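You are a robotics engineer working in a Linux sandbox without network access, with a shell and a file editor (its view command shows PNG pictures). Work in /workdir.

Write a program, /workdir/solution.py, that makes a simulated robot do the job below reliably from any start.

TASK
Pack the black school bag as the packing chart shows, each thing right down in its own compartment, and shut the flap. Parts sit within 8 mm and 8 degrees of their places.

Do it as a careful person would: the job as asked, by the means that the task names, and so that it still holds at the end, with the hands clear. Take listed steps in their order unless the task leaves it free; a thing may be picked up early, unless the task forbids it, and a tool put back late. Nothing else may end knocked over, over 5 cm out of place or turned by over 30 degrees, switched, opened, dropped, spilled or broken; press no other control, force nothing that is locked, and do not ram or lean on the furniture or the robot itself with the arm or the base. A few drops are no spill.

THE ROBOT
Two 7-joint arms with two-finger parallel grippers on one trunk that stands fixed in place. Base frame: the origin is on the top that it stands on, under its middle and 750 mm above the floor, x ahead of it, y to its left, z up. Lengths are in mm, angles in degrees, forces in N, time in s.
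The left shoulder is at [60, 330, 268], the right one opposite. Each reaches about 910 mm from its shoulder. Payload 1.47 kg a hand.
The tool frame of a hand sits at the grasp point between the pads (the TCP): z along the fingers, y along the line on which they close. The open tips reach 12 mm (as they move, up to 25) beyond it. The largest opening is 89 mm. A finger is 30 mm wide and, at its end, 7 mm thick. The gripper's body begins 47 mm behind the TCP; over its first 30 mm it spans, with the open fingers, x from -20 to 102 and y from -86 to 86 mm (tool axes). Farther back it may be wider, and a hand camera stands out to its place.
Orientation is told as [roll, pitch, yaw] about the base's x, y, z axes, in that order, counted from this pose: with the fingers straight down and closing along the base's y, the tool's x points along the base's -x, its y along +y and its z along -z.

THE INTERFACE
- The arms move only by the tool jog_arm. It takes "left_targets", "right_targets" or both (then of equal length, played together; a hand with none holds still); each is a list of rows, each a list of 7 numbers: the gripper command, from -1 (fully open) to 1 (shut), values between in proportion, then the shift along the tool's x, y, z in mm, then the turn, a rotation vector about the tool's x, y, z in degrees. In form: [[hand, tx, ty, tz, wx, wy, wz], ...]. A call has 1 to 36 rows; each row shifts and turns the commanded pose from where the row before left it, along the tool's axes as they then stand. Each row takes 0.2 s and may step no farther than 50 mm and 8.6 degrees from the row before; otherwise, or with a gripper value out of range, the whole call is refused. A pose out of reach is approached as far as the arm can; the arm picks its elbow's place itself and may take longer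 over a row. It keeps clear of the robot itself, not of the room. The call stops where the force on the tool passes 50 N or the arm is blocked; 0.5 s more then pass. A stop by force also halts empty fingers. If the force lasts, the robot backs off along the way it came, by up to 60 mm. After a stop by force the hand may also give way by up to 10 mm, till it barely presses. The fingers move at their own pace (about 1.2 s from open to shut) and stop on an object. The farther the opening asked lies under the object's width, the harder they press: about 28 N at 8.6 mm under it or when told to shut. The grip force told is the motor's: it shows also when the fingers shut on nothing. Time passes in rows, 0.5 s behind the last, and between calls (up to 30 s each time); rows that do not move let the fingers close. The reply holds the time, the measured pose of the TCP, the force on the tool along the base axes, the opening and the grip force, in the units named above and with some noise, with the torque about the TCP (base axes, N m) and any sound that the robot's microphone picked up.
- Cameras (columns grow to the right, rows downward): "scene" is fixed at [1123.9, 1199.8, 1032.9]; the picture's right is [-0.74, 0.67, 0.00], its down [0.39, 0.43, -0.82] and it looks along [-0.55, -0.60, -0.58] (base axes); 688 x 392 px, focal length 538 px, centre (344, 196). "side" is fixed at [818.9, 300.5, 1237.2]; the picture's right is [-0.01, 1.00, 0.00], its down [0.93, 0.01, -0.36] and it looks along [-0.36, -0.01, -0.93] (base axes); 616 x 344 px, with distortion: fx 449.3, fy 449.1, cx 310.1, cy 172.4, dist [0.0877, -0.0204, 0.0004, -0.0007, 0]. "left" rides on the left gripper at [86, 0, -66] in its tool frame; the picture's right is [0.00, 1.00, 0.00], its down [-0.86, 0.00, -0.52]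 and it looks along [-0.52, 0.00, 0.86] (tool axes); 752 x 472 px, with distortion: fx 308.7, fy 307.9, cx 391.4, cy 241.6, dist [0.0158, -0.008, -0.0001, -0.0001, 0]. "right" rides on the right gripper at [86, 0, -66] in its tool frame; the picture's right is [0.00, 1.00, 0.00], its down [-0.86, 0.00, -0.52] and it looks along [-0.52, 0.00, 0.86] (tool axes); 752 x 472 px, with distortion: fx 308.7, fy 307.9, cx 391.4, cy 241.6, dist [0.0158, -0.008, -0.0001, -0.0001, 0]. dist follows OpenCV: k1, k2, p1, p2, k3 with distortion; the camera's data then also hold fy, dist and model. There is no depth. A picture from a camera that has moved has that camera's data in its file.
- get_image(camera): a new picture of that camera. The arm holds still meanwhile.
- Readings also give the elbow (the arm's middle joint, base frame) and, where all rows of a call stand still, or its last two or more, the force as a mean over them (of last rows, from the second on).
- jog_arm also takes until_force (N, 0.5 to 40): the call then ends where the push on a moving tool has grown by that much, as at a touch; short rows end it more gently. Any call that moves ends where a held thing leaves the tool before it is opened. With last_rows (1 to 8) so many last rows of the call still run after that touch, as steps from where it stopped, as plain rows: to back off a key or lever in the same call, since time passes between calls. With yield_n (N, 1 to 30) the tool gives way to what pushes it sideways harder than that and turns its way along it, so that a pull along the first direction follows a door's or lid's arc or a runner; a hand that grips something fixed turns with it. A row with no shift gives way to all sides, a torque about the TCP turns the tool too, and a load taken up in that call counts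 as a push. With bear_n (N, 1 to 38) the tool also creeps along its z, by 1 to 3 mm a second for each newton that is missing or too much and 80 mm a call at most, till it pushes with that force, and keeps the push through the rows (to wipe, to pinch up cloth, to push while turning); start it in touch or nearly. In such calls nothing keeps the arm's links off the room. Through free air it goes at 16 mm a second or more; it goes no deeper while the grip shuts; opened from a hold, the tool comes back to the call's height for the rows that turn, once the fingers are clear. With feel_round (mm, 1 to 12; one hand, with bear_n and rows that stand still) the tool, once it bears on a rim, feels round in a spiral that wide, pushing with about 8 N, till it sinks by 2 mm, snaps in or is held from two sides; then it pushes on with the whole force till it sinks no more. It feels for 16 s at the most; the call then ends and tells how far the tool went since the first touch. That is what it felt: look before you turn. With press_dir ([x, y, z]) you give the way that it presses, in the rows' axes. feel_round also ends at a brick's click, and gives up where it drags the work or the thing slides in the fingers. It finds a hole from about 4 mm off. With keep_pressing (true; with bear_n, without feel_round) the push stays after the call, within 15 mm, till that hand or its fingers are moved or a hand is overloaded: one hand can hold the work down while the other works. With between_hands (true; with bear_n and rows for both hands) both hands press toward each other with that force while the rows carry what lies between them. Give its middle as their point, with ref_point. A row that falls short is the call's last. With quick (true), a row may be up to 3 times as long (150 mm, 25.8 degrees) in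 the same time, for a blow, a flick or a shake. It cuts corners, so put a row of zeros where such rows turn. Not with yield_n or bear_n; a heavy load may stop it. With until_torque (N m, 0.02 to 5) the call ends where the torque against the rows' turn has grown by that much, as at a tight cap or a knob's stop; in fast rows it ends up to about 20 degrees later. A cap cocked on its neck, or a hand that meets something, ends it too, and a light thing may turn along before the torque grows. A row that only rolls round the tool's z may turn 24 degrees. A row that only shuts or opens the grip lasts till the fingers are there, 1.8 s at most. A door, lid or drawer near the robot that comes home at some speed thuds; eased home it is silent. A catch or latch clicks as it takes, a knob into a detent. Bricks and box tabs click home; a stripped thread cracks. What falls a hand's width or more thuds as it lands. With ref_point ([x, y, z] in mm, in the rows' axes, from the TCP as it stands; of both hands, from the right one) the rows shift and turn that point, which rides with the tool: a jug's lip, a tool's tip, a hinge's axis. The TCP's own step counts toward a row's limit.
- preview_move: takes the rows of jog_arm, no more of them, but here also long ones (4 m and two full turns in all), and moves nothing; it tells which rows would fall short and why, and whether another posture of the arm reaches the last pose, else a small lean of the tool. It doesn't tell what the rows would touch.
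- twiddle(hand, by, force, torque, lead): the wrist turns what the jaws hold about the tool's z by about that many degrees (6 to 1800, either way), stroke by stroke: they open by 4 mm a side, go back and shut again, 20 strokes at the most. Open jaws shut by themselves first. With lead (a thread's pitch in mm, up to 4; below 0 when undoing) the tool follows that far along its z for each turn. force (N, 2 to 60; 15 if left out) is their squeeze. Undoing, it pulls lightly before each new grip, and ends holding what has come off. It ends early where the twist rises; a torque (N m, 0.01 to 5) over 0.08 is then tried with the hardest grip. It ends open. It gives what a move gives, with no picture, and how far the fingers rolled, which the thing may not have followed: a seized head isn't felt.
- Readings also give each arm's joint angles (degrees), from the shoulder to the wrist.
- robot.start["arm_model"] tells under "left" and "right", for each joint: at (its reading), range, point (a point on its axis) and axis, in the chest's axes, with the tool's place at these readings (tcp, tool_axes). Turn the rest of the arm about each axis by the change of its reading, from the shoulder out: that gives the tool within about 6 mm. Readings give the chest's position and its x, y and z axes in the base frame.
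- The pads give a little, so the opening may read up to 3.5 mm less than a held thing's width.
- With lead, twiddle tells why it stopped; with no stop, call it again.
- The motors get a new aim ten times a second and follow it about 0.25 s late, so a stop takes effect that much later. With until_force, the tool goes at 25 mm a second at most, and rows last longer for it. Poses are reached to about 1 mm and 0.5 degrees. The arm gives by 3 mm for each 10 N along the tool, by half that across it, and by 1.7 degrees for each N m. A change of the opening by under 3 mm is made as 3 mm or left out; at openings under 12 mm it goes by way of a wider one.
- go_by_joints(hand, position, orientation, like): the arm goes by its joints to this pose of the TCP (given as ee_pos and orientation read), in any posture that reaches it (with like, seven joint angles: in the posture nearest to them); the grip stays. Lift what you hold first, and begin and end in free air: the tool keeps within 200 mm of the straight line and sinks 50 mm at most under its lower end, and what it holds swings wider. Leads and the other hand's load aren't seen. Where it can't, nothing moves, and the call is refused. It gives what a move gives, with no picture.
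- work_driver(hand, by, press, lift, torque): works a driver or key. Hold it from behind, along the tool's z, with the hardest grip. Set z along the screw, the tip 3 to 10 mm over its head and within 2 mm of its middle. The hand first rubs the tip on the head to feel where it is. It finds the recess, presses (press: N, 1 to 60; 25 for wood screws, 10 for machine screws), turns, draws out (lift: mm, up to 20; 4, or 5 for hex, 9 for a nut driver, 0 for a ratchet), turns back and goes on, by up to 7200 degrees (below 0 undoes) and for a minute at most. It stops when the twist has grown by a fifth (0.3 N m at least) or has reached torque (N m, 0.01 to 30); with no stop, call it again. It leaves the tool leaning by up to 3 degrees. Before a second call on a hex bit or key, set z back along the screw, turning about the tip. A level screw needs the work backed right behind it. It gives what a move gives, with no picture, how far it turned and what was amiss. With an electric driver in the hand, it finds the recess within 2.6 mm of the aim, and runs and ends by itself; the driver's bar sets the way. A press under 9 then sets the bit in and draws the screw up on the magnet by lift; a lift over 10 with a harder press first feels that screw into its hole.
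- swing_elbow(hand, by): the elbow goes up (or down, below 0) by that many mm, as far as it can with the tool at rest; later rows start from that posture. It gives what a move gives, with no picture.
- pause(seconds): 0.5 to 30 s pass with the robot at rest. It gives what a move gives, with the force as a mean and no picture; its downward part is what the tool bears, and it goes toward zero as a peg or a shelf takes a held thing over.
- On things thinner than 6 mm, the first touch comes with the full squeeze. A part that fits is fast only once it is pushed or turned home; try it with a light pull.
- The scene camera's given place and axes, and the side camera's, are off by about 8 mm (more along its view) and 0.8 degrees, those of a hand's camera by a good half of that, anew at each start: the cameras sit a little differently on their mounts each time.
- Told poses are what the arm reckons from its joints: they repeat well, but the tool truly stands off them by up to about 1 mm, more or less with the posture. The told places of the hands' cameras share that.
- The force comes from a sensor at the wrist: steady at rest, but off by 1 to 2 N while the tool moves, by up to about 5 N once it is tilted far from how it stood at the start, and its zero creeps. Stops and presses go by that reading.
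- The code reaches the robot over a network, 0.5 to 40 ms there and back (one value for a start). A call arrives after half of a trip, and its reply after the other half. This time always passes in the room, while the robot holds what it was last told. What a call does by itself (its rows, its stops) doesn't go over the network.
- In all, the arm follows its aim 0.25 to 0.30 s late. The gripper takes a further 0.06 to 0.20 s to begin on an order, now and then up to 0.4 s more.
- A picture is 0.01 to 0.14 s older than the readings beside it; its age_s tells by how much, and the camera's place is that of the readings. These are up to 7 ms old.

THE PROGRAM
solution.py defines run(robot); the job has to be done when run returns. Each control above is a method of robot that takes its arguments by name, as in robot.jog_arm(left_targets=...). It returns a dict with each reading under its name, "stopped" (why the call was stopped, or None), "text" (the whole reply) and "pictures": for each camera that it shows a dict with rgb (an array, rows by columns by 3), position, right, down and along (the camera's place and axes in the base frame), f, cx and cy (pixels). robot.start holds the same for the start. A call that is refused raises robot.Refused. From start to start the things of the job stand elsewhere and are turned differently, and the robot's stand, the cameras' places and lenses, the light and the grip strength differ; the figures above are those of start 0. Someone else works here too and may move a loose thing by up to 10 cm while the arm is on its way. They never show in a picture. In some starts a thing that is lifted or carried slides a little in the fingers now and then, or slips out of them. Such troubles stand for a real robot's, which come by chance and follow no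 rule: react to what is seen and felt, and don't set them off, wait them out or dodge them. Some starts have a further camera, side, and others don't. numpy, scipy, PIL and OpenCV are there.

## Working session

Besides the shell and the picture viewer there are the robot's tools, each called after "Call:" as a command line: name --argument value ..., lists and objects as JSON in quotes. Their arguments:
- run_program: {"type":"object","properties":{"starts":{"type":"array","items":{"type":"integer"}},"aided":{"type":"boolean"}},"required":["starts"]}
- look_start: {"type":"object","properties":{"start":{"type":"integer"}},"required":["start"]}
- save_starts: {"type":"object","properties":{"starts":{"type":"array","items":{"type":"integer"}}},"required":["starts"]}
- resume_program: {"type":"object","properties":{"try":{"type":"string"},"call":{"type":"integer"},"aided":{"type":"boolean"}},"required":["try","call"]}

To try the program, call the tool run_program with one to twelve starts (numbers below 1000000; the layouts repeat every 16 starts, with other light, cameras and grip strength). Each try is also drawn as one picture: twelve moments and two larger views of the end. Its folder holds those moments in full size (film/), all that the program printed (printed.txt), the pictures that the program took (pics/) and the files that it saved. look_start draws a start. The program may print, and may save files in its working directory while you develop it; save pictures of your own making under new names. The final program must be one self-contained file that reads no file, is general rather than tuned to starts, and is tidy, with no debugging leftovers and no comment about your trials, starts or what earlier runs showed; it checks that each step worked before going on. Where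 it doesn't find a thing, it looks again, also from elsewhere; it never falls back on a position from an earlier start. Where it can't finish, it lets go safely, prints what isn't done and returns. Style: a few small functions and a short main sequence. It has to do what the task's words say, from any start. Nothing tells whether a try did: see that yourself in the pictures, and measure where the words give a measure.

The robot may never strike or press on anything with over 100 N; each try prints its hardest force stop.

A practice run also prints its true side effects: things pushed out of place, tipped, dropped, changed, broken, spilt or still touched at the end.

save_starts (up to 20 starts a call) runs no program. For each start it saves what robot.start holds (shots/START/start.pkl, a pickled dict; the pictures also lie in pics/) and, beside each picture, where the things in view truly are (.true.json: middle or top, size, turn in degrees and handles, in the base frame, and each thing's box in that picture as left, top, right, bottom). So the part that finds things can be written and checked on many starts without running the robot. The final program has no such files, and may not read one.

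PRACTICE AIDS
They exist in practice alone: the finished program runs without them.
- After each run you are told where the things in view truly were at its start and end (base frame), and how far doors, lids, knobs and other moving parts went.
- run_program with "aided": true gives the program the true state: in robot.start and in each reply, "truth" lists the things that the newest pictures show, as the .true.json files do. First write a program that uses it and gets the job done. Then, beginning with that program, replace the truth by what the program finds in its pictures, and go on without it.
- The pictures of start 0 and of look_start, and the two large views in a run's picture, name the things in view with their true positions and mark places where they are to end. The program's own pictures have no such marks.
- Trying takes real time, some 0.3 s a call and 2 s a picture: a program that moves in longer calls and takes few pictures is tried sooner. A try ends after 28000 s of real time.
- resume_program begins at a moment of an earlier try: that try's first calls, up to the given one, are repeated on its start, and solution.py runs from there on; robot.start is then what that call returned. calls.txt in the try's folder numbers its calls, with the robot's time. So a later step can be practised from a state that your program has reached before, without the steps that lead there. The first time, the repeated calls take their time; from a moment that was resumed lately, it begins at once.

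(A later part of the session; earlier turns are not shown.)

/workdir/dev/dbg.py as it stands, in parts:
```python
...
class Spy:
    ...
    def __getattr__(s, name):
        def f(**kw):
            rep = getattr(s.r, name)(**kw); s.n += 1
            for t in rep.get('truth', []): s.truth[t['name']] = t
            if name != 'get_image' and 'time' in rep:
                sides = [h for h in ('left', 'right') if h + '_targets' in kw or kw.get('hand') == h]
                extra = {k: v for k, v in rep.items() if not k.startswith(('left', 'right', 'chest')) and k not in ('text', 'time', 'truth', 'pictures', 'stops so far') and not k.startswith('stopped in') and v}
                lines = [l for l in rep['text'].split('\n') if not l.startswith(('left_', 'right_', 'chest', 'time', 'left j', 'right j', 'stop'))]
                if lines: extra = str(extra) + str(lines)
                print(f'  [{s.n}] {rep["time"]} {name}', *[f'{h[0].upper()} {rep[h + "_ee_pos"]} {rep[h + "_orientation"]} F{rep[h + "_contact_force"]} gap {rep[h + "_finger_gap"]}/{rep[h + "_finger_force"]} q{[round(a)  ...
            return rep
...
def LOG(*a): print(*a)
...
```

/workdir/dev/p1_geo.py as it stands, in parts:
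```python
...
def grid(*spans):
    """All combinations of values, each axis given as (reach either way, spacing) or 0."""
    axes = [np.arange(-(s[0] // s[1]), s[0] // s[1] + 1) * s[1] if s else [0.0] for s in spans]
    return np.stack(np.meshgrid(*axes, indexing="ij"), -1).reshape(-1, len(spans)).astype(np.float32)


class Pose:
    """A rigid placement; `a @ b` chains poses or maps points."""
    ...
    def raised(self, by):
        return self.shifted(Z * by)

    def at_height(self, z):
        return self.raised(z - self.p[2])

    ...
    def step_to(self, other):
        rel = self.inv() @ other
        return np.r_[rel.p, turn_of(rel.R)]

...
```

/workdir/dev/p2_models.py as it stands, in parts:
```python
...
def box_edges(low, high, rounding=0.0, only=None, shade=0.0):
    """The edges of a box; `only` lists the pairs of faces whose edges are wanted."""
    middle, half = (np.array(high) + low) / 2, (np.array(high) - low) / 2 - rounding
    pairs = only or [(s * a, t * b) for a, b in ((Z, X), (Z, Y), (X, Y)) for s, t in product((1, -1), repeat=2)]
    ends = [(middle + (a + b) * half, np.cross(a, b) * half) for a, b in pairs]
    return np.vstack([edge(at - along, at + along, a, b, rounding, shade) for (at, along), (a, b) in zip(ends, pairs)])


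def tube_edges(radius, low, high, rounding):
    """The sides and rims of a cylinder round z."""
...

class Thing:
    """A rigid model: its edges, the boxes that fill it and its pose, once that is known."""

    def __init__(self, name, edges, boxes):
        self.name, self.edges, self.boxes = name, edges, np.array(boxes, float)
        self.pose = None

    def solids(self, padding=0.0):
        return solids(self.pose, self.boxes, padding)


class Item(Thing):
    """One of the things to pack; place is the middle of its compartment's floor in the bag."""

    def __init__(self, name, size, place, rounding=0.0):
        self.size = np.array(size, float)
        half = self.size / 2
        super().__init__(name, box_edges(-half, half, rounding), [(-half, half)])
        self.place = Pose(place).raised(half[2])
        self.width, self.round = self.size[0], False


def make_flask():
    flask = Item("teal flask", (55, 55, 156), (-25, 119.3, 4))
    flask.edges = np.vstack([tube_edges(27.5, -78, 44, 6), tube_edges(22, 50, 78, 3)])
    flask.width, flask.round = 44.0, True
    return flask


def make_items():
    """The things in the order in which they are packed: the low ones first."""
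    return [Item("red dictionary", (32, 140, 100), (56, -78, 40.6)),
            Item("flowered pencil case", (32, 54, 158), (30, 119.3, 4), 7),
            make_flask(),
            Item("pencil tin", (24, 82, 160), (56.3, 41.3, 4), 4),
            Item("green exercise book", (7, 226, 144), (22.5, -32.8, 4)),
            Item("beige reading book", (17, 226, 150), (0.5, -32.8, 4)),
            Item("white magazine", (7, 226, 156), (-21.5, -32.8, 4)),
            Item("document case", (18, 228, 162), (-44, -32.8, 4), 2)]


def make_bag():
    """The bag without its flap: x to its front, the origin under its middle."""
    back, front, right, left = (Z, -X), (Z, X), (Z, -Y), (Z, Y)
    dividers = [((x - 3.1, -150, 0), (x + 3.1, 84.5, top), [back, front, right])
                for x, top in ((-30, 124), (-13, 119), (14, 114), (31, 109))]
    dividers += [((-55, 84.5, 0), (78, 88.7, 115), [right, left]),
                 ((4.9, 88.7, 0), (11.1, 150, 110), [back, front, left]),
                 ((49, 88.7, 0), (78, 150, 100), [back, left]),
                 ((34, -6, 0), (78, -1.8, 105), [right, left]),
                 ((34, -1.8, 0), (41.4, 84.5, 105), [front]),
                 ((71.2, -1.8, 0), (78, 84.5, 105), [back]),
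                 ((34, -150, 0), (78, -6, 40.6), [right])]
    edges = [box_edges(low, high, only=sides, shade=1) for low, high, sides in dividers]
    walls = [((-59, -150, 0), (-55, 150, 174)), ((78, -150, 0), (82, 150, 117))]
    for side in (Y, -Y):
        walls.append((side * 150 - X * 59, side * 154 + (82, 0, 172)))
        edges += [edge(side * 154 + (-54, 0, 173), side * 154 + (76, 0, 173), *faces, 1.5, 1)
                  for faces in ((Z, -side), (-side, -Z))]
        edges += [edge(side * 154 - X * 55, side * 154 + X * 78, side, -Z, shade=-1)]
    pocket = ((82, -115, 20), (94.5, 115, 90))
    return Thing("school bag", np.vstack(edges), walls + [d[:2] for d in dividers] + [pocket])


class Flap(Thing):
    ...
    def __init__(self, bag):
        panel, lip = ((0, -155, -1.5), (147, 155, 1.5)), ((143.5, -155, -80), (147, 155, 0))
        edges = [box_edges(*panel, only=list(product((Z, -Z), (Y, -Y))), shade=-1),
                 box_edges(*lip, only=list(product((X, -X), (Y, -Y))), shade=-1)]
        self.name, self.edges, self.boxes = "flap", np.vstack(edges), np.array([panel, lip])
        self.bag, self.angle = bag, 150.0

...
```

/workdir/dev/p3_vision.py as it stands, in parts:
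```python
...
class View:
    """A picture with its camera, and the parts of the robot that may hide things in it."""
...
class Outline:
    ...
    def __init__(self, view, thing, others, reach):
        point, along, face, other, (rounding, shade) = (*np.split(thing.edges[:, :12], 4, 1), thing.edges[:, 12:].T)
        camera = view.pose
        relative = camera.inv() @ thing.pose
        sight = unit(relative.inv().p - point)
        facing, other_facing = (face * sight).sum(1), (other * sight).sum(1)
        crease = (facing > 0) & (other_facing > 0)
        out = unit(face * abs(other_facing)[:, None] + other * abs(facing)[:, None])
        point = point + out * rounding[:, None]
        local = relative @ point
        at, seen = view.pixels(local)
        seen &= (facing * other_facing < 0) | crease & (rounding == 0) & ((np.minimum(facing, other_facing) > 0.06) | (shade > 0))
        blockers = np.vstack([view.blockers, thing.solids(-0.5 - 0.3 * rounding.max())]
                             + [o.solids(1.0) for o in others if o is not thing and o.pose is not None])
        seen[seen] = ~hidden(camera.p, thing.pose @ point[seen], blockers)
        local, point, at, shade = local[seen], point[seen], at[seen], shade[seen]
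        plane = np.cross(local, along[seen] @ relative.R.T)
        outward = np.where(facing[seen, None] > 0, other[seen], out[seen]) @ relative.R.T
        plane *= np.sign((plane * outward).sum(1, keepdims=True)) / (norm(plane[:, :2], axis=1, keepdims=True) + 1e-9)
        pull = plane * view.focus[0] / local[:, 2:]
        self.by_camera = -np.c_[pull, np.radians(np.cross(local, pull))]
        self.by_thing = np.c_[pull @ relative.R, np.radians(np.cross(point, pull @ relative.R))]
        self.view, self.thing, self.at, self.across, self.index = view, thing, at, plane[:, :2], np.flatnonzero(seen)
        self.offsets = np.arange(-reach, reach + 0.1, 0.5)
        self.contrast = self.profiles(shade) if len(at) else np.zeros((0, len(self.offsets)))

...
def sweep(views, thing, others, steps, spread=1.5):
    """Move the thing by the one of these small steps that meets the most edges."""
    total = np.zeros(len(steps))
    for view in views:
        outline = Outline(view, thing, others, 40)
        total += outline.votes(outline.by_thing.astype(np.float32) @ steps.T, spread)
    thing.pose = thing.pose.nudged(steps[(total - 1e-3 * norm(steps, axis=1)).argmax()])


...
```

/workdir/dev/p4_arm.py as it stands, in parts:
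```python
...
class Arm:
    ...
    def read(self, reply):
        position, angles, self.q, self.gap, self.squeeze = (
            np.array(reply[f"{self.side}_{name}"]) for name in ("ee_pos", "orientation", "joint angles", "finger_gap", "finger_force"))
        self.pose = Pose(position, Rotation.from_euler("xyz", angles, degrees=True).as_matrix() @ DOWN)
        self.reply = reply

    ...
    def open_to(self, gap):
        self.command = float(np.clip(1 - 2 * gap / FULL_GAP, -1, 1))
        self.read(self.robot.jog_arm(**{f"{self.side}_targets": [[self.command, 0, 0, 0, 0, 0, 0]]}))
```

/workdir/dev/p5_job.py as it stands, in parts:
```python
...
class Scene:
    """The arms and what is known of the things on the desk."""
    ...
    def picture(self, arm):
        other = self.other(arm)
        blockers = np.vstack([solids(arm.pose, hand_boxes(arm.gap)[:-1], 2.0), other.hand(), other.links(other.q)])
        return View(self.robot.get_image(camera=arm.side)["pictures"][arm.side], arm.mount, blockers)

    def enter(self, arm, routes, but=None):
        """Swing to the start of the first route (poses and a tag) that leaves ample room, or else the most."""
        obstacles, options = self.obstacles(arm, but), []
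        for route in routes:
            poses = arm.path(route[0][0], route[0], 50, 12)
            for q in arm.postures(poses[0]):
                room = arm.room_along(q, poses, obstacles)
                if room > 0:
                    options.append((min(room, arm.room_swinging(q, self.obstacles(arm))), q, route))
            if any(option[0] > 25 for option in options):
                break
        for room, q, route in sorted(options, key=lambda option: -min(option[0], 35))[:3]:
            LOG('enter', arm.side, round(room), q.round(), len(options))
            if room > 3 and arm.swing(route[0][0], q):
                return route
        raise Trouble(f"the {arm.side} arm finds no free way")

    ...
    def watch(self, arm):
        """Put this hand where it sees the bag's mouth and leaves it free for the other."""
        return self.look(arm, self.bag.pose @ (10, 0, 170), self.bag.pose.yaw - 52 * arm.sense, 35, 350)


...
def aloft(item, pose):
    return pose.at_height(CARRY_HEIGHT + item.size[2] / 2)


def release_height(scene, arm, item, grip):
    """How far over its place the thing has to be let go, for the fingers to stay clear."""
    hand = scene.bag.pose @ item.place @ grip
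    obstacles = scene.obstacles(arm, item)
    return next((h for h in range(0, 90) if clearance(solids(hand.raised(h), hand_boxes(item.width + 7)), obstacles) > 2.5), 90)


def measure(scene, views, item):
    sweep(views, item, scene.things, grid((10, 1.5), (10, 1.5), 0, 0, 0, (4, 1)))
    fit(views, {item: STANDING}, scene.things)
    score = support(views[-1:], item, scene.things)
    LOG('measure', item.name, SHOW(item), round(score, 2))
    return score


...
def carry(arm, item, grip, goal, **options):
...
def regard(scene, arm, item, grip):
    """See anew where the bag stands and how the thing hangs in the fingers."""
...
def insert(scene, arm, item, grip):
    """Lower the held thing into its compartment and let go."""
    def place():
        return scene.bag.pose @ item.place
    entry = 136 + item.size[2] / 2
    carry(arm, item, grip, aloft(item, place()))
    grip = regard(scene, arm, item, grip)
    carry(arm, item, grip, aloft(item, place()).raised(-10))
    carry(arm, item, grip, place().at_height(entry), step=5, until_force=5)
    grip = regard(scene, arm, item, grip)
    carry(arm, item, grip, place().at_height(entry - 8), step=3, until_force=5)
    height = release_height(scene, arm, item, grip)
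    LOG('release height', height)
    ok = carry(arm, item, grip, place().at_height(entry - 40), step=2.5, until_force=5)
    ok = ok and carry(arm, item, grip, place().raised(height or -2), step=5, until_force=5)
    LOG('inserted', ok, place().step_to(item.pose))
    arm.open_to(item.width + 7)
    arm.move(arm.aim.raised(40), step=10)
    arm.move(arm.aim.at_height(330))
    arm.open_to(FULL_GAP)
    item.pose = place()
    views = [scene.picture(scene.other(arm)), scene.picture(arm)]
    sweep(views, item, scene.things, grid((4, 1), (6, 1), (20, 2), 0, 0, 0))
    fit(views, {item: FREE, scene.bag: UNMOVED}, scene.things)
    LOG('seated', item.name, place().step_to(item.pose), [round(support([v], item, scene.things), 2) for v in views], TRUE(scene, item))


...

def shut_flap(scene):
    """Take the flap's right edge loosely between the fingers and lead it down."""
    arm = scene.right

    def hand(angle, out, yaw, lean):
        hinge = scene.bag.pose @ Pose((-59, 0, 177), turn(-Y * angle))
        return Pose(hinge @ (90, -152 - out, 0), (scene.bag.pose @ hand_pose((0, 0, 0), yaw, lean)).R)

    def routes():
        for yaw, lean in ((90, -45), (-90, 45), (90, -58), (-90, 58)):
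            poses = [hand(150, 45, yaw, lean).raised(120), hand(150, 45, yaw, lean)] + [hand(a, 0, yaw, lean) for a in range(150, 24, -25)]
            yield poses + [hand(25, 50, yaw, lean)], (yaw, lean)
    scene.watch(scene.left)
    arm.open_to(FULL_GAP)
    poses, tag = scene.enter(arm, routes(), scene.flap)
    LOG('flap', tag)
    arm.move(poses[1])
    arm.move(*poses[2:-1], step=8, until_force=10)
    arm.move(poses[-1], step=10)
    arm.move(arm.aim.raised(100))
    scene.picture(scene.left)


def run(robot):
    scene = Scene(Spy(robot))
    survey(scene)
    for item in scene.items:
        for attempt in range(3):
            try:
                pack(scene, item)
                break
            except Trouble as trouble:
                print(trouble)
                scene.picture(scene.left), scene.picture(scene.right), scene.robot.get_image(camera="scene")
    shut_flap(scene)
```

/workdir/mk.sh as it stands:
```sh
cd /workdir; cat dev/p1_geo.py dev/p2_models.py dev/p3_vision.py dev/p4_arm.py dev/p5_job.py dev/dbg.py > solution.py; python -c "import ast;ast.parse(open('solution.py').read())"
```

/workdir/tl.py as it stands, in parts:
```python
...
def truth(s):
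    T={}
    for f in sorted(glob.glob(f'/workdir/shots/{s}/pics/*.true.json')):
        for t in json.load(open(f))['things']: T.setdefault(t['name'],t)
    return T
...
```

View /workdir/v/a.png

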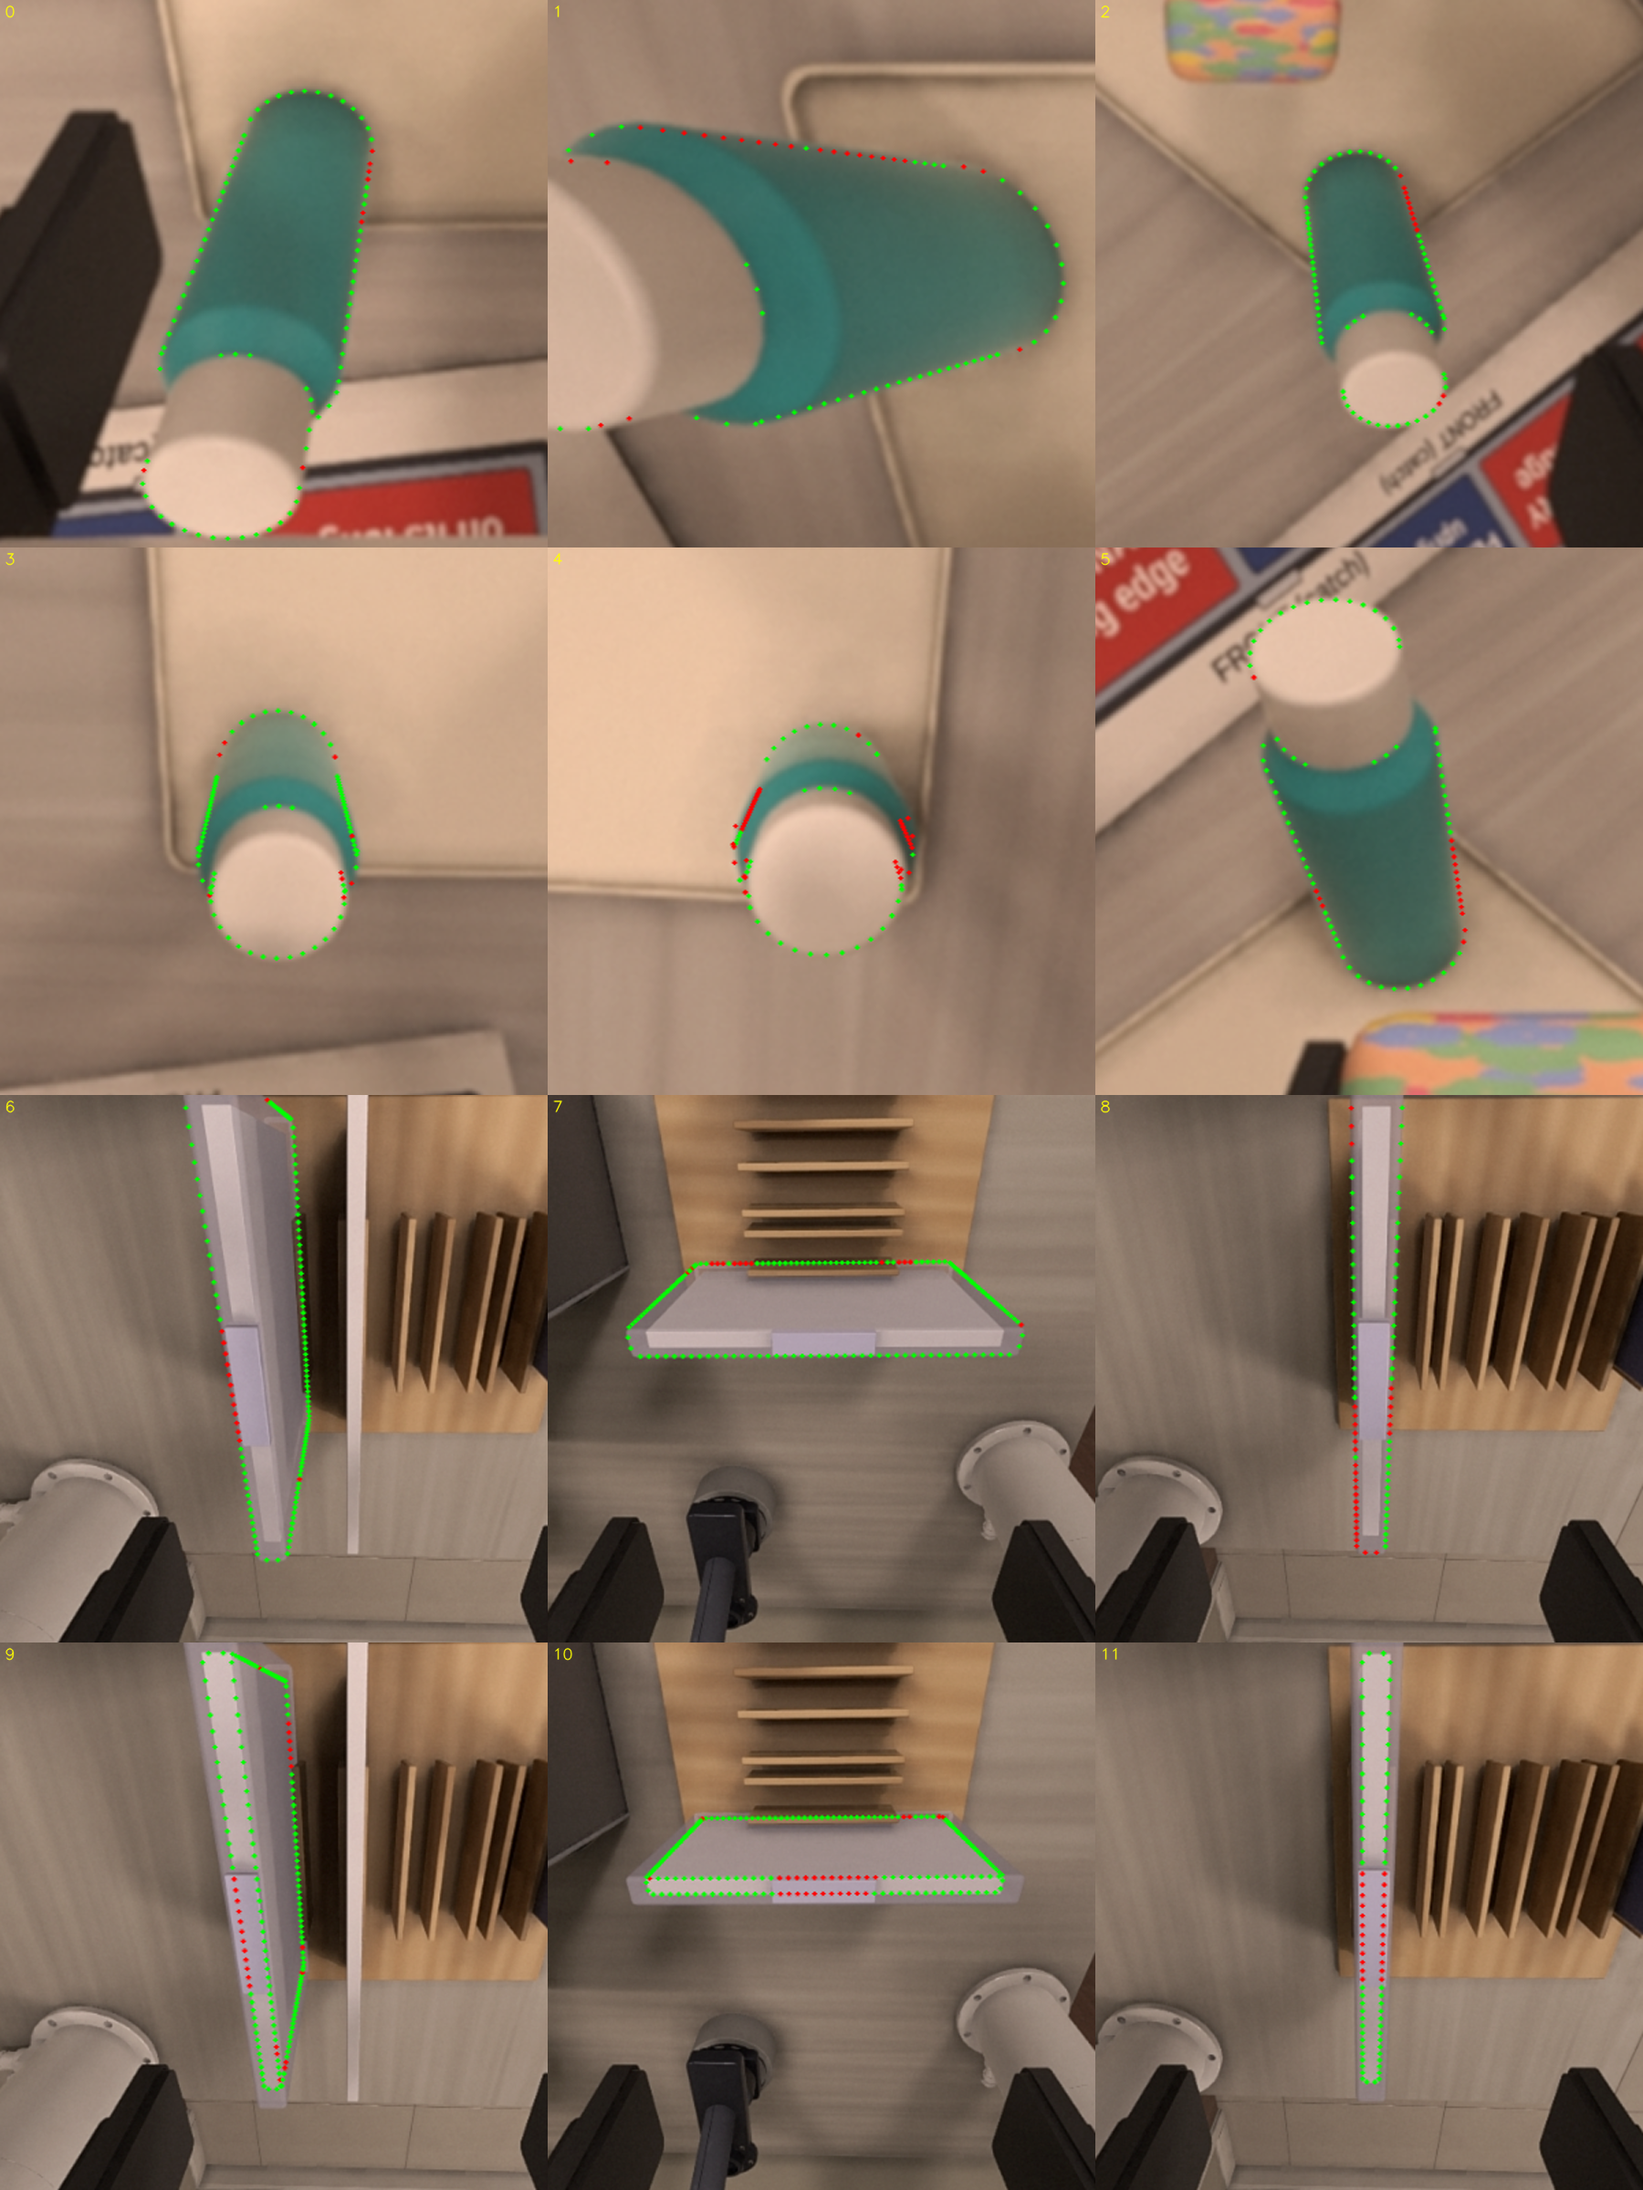

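```bash
cd /workdir; python - <<'E'
s=open('dev/p2_models.py').read()
a=s.index("class Thing"); b=s.index("def make_bag")
s=s[:a]+'''class Thing:
    """A rigid model: its edges, the boxes round it, the boxes that hide its own far edges, and its pose."""
    pose = None

    def __init__(self, name, edges, boxes, inset=0.5):
        self.name, self.edges, self.boxes = name, np.vstack(edges), np.sort(np.array(boxes, float), axis=1)
        self.core = self.boxes + [[inset], [-inset]]

    def solids(self, padding=0.0):
        return solids(self.pose, self.boxes, padding)


class Item(Thing):
    """One of the things to pack; place is the middle of its compartment's floor in the bag."""

    def __init__(self, name, size, place, rounding=0.0):
        self.size = np.array(size, float)
        half = self.size / 2
        super().__init__(name, [box_edges(-half, half, rounding)], [(-half, half)], 0.5 + 0.3 * rounding)
        self.place = Pose(place).raised(half[2])
        self.width, self.round = self.size[0], False


def make_flask():
    flask = Item("teal flask", (55, 55, 156), (-25, 119.3, 6))
    flask.edges = np.vstack([tube_edges(27.3, -78, 42.5, 3.5), tube_edges(20.7, 48.7, 77.6, 2.7)])
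    flask.core = np.array([((-19, -19, -77), (19, 19, 42)), ((-14, -14, 42), (14, 14, 76))])
    flask.width, flask.round = 41.5, True
    return flask


def make_document_case():
    case = Item("document case", (18, 228, 162), (-44, -32.8, 6), 2)
    paper = np.array([5, 105, 73.5])
    case.edges = np.vstack([case.edges, box_edges(-paper, paper)])
    case.core = np.array([(0.5 - paper, paper - 0.5), ((-7, -30, 75), (7, 30, 79))])
    return case


def make_items():
    """The things in the order in which they are packed: the low ones first."""
    return [Item("red dictionary", (32, 140, 100), (56, -78, 40)),
            Item("flowered pencil case", (32, 54, 158), (30, 119.3, 6), 7),
            make_flask(),
            Item("pencil tin", (24, 82, 160), (56.3, 41.3, 6), 4),
            Item("green exercise book", (7, 226, 144), (22.5, -32.8, 6)),
            Item("beige reading book", (17, 226, 150), (0.5, -32.8, 6)),
            Item("white magazine", (7, 226, 156), (-21.5, -32.8, 6)),
            make_document_case()]


'''+s[b:]
s=s.replace('Thing("school bag", np.vstack(edges), walls','Thing("school bag", edges, walls')
s=s.replace('''        self.name, self.edges, self.boxes = "flap", np.vstack(edges), np.array([panel, lip])\n''','''        super().__init__("flap", edges, [panel, lip])\n''')
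s=s.replace("(78, -6, 40.6)","(78, -6, 40.3)")
open('dev/p2_models.py','w').write(s)
s=open('dev/p3_vision.py').read()
s=s.replace("thing.solids(-0.5 - 0.3 * rounding.max())]","solids(thing.pose, thing.core)]")
s=s.replace("steps[(total - 1e-3 * norm(steps, axis=1)).argmax()]","steps[((total + 1) * (1 - 0.004 * norm(steps, axis=1))).argmax()]")
open('dev/p3_vision.py','w').write(s)
s=open('dev/p5_job.py').read()
s=s.replace("grid((10, 1.5), (10, 1.5), 0, 0, 0, (4, 1))","grid((3, 1.5), (3, 1.5), 0, 0, 0, (2, 1))")
s=s.replace("(10, 0, 170), self.bag.pose.yaw - 52 * arm.sense, 35, 350)","(10, 0, 215), self.bag.pose.yaw - 48 * arm.sense, 28, 330)")
s=s.replace("option[0] > 25","option[0] > 20")
s=s.replace('''        return View(self.robot.get_image(camera=arm.side)["pictures"][arm.side], arm.mount, blockers)''','''        return REC(self, arm, View(self.robot.get_image(camera=arm.side)["pictures"][arm.side], arm.mount, blockers))''')
a=s.index("    entry = 136"); b=s.index("    arm.open_to(item.width + 7)")
s=s[:a]+'''    entry = 136 + item.size[2] / 2
    for attempt in range(4):
        carry(arm, item, grip, aloft(item, place()))
        grip = regard(scene, arm, item, grip)
        carry(arm, item, grip, aloft(item, place()).raised(-10))
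        ok = carry(arm, item, grip, place().at_height(entry), step=5, until_force=5)
        if ok:
            grip = regard(scene, arm, item, grip)
            height = release_height(scene, arm, item, grip)
            ok = carry(arm, item, grip, place().at_height(entry - 8), step=3, until_force=5)
            ok = ok and carry(arm, item, grip, place().at_height(entry - 40), step=2.5, until_force=5)
            ok = ok and carry(arm, item, grip, place().raised(height or -2), step=5, until_force=5)
            LOG('inserted', ok, height, place().step_to(item.pose))
            if place().step_to(item.pose)[2] < height + 5:
                break
        LOG('BLOCKED', place().step_to(item.pose))
        scene.picture(scene.other(arm))
        carry(arm, item, grip, aloft(item, item.pose), step=10)
'''+s[b:]
s=s.replace("    shut_flap(scene)\n","    shut_flap(scene)\n    DUMP()\n")
s=s.replace("def run(robot):\n    scene = Scene(Spy(robot))\n","def run(robot):\n    try:\n        main(Scene(Spy(robot)))\n    finally:\n        DUMP()\n\n\ndef main(scene):\n").replace("    shut_flap(scene)\n    DUMP()\n","    shut_flap(scene)\n")
open('dev/p5_job.py','w').write(s)
s=open('dev/dbg.py').read()
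s=s.replace("            for t in rep.get('truth', []): s.truth[t['name']] = t\n","""            s.seen = rep.get('truth', [])
            for t in rep.get('truth', []):
                o = s.truth.get(t['name']); s.truth[t['name']] = t
                if o and t['name'] != getattr(s, 'busy', '') and (np.linalg.norm(np.subtract(o['centre'], t['centre'])) > 3 or abs(o.get('yaw', 0) - t.get('yaw', 0)) > 2):
                    print('  T', s.n, t['name'], o['centre'], o.get('yaw'), o.get('tilt'), '->', t['centre'], t.get('yaw'), t.get('tilt'))
""")
s+='''
import inspect
RECS=[]
def REC(scene,arm,v):
    st=[f.function for f in inspect.stack()[1:6]]
    RECS.append(dict(call=scene.robot.n,side=arm.side,stack=st,blockers=v.blockers,told=(v.told.p,v.told.R),tool=(arm.pose.p,arm.pose.R),gap=arm.gap,
        other=(scene.other(arm).pose.p,scene.other(arm).pose.R),poses={t.name:(t.pose.p,t.pose.R) for t in scene.things if t.pose},truth=scene.robot.seen,mount=arm.mount))
    return v
def DUMP():
    for r in RECS: r['mount']=(r['mount'].step,r['mount'].information)
    pickle.dump(RECS,open('recs.pkl','wb')); RECS.clear()
'''
open('dev/dbg.py','w').write(s)
E
sh mk.sh
```

```text
(no output)
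```

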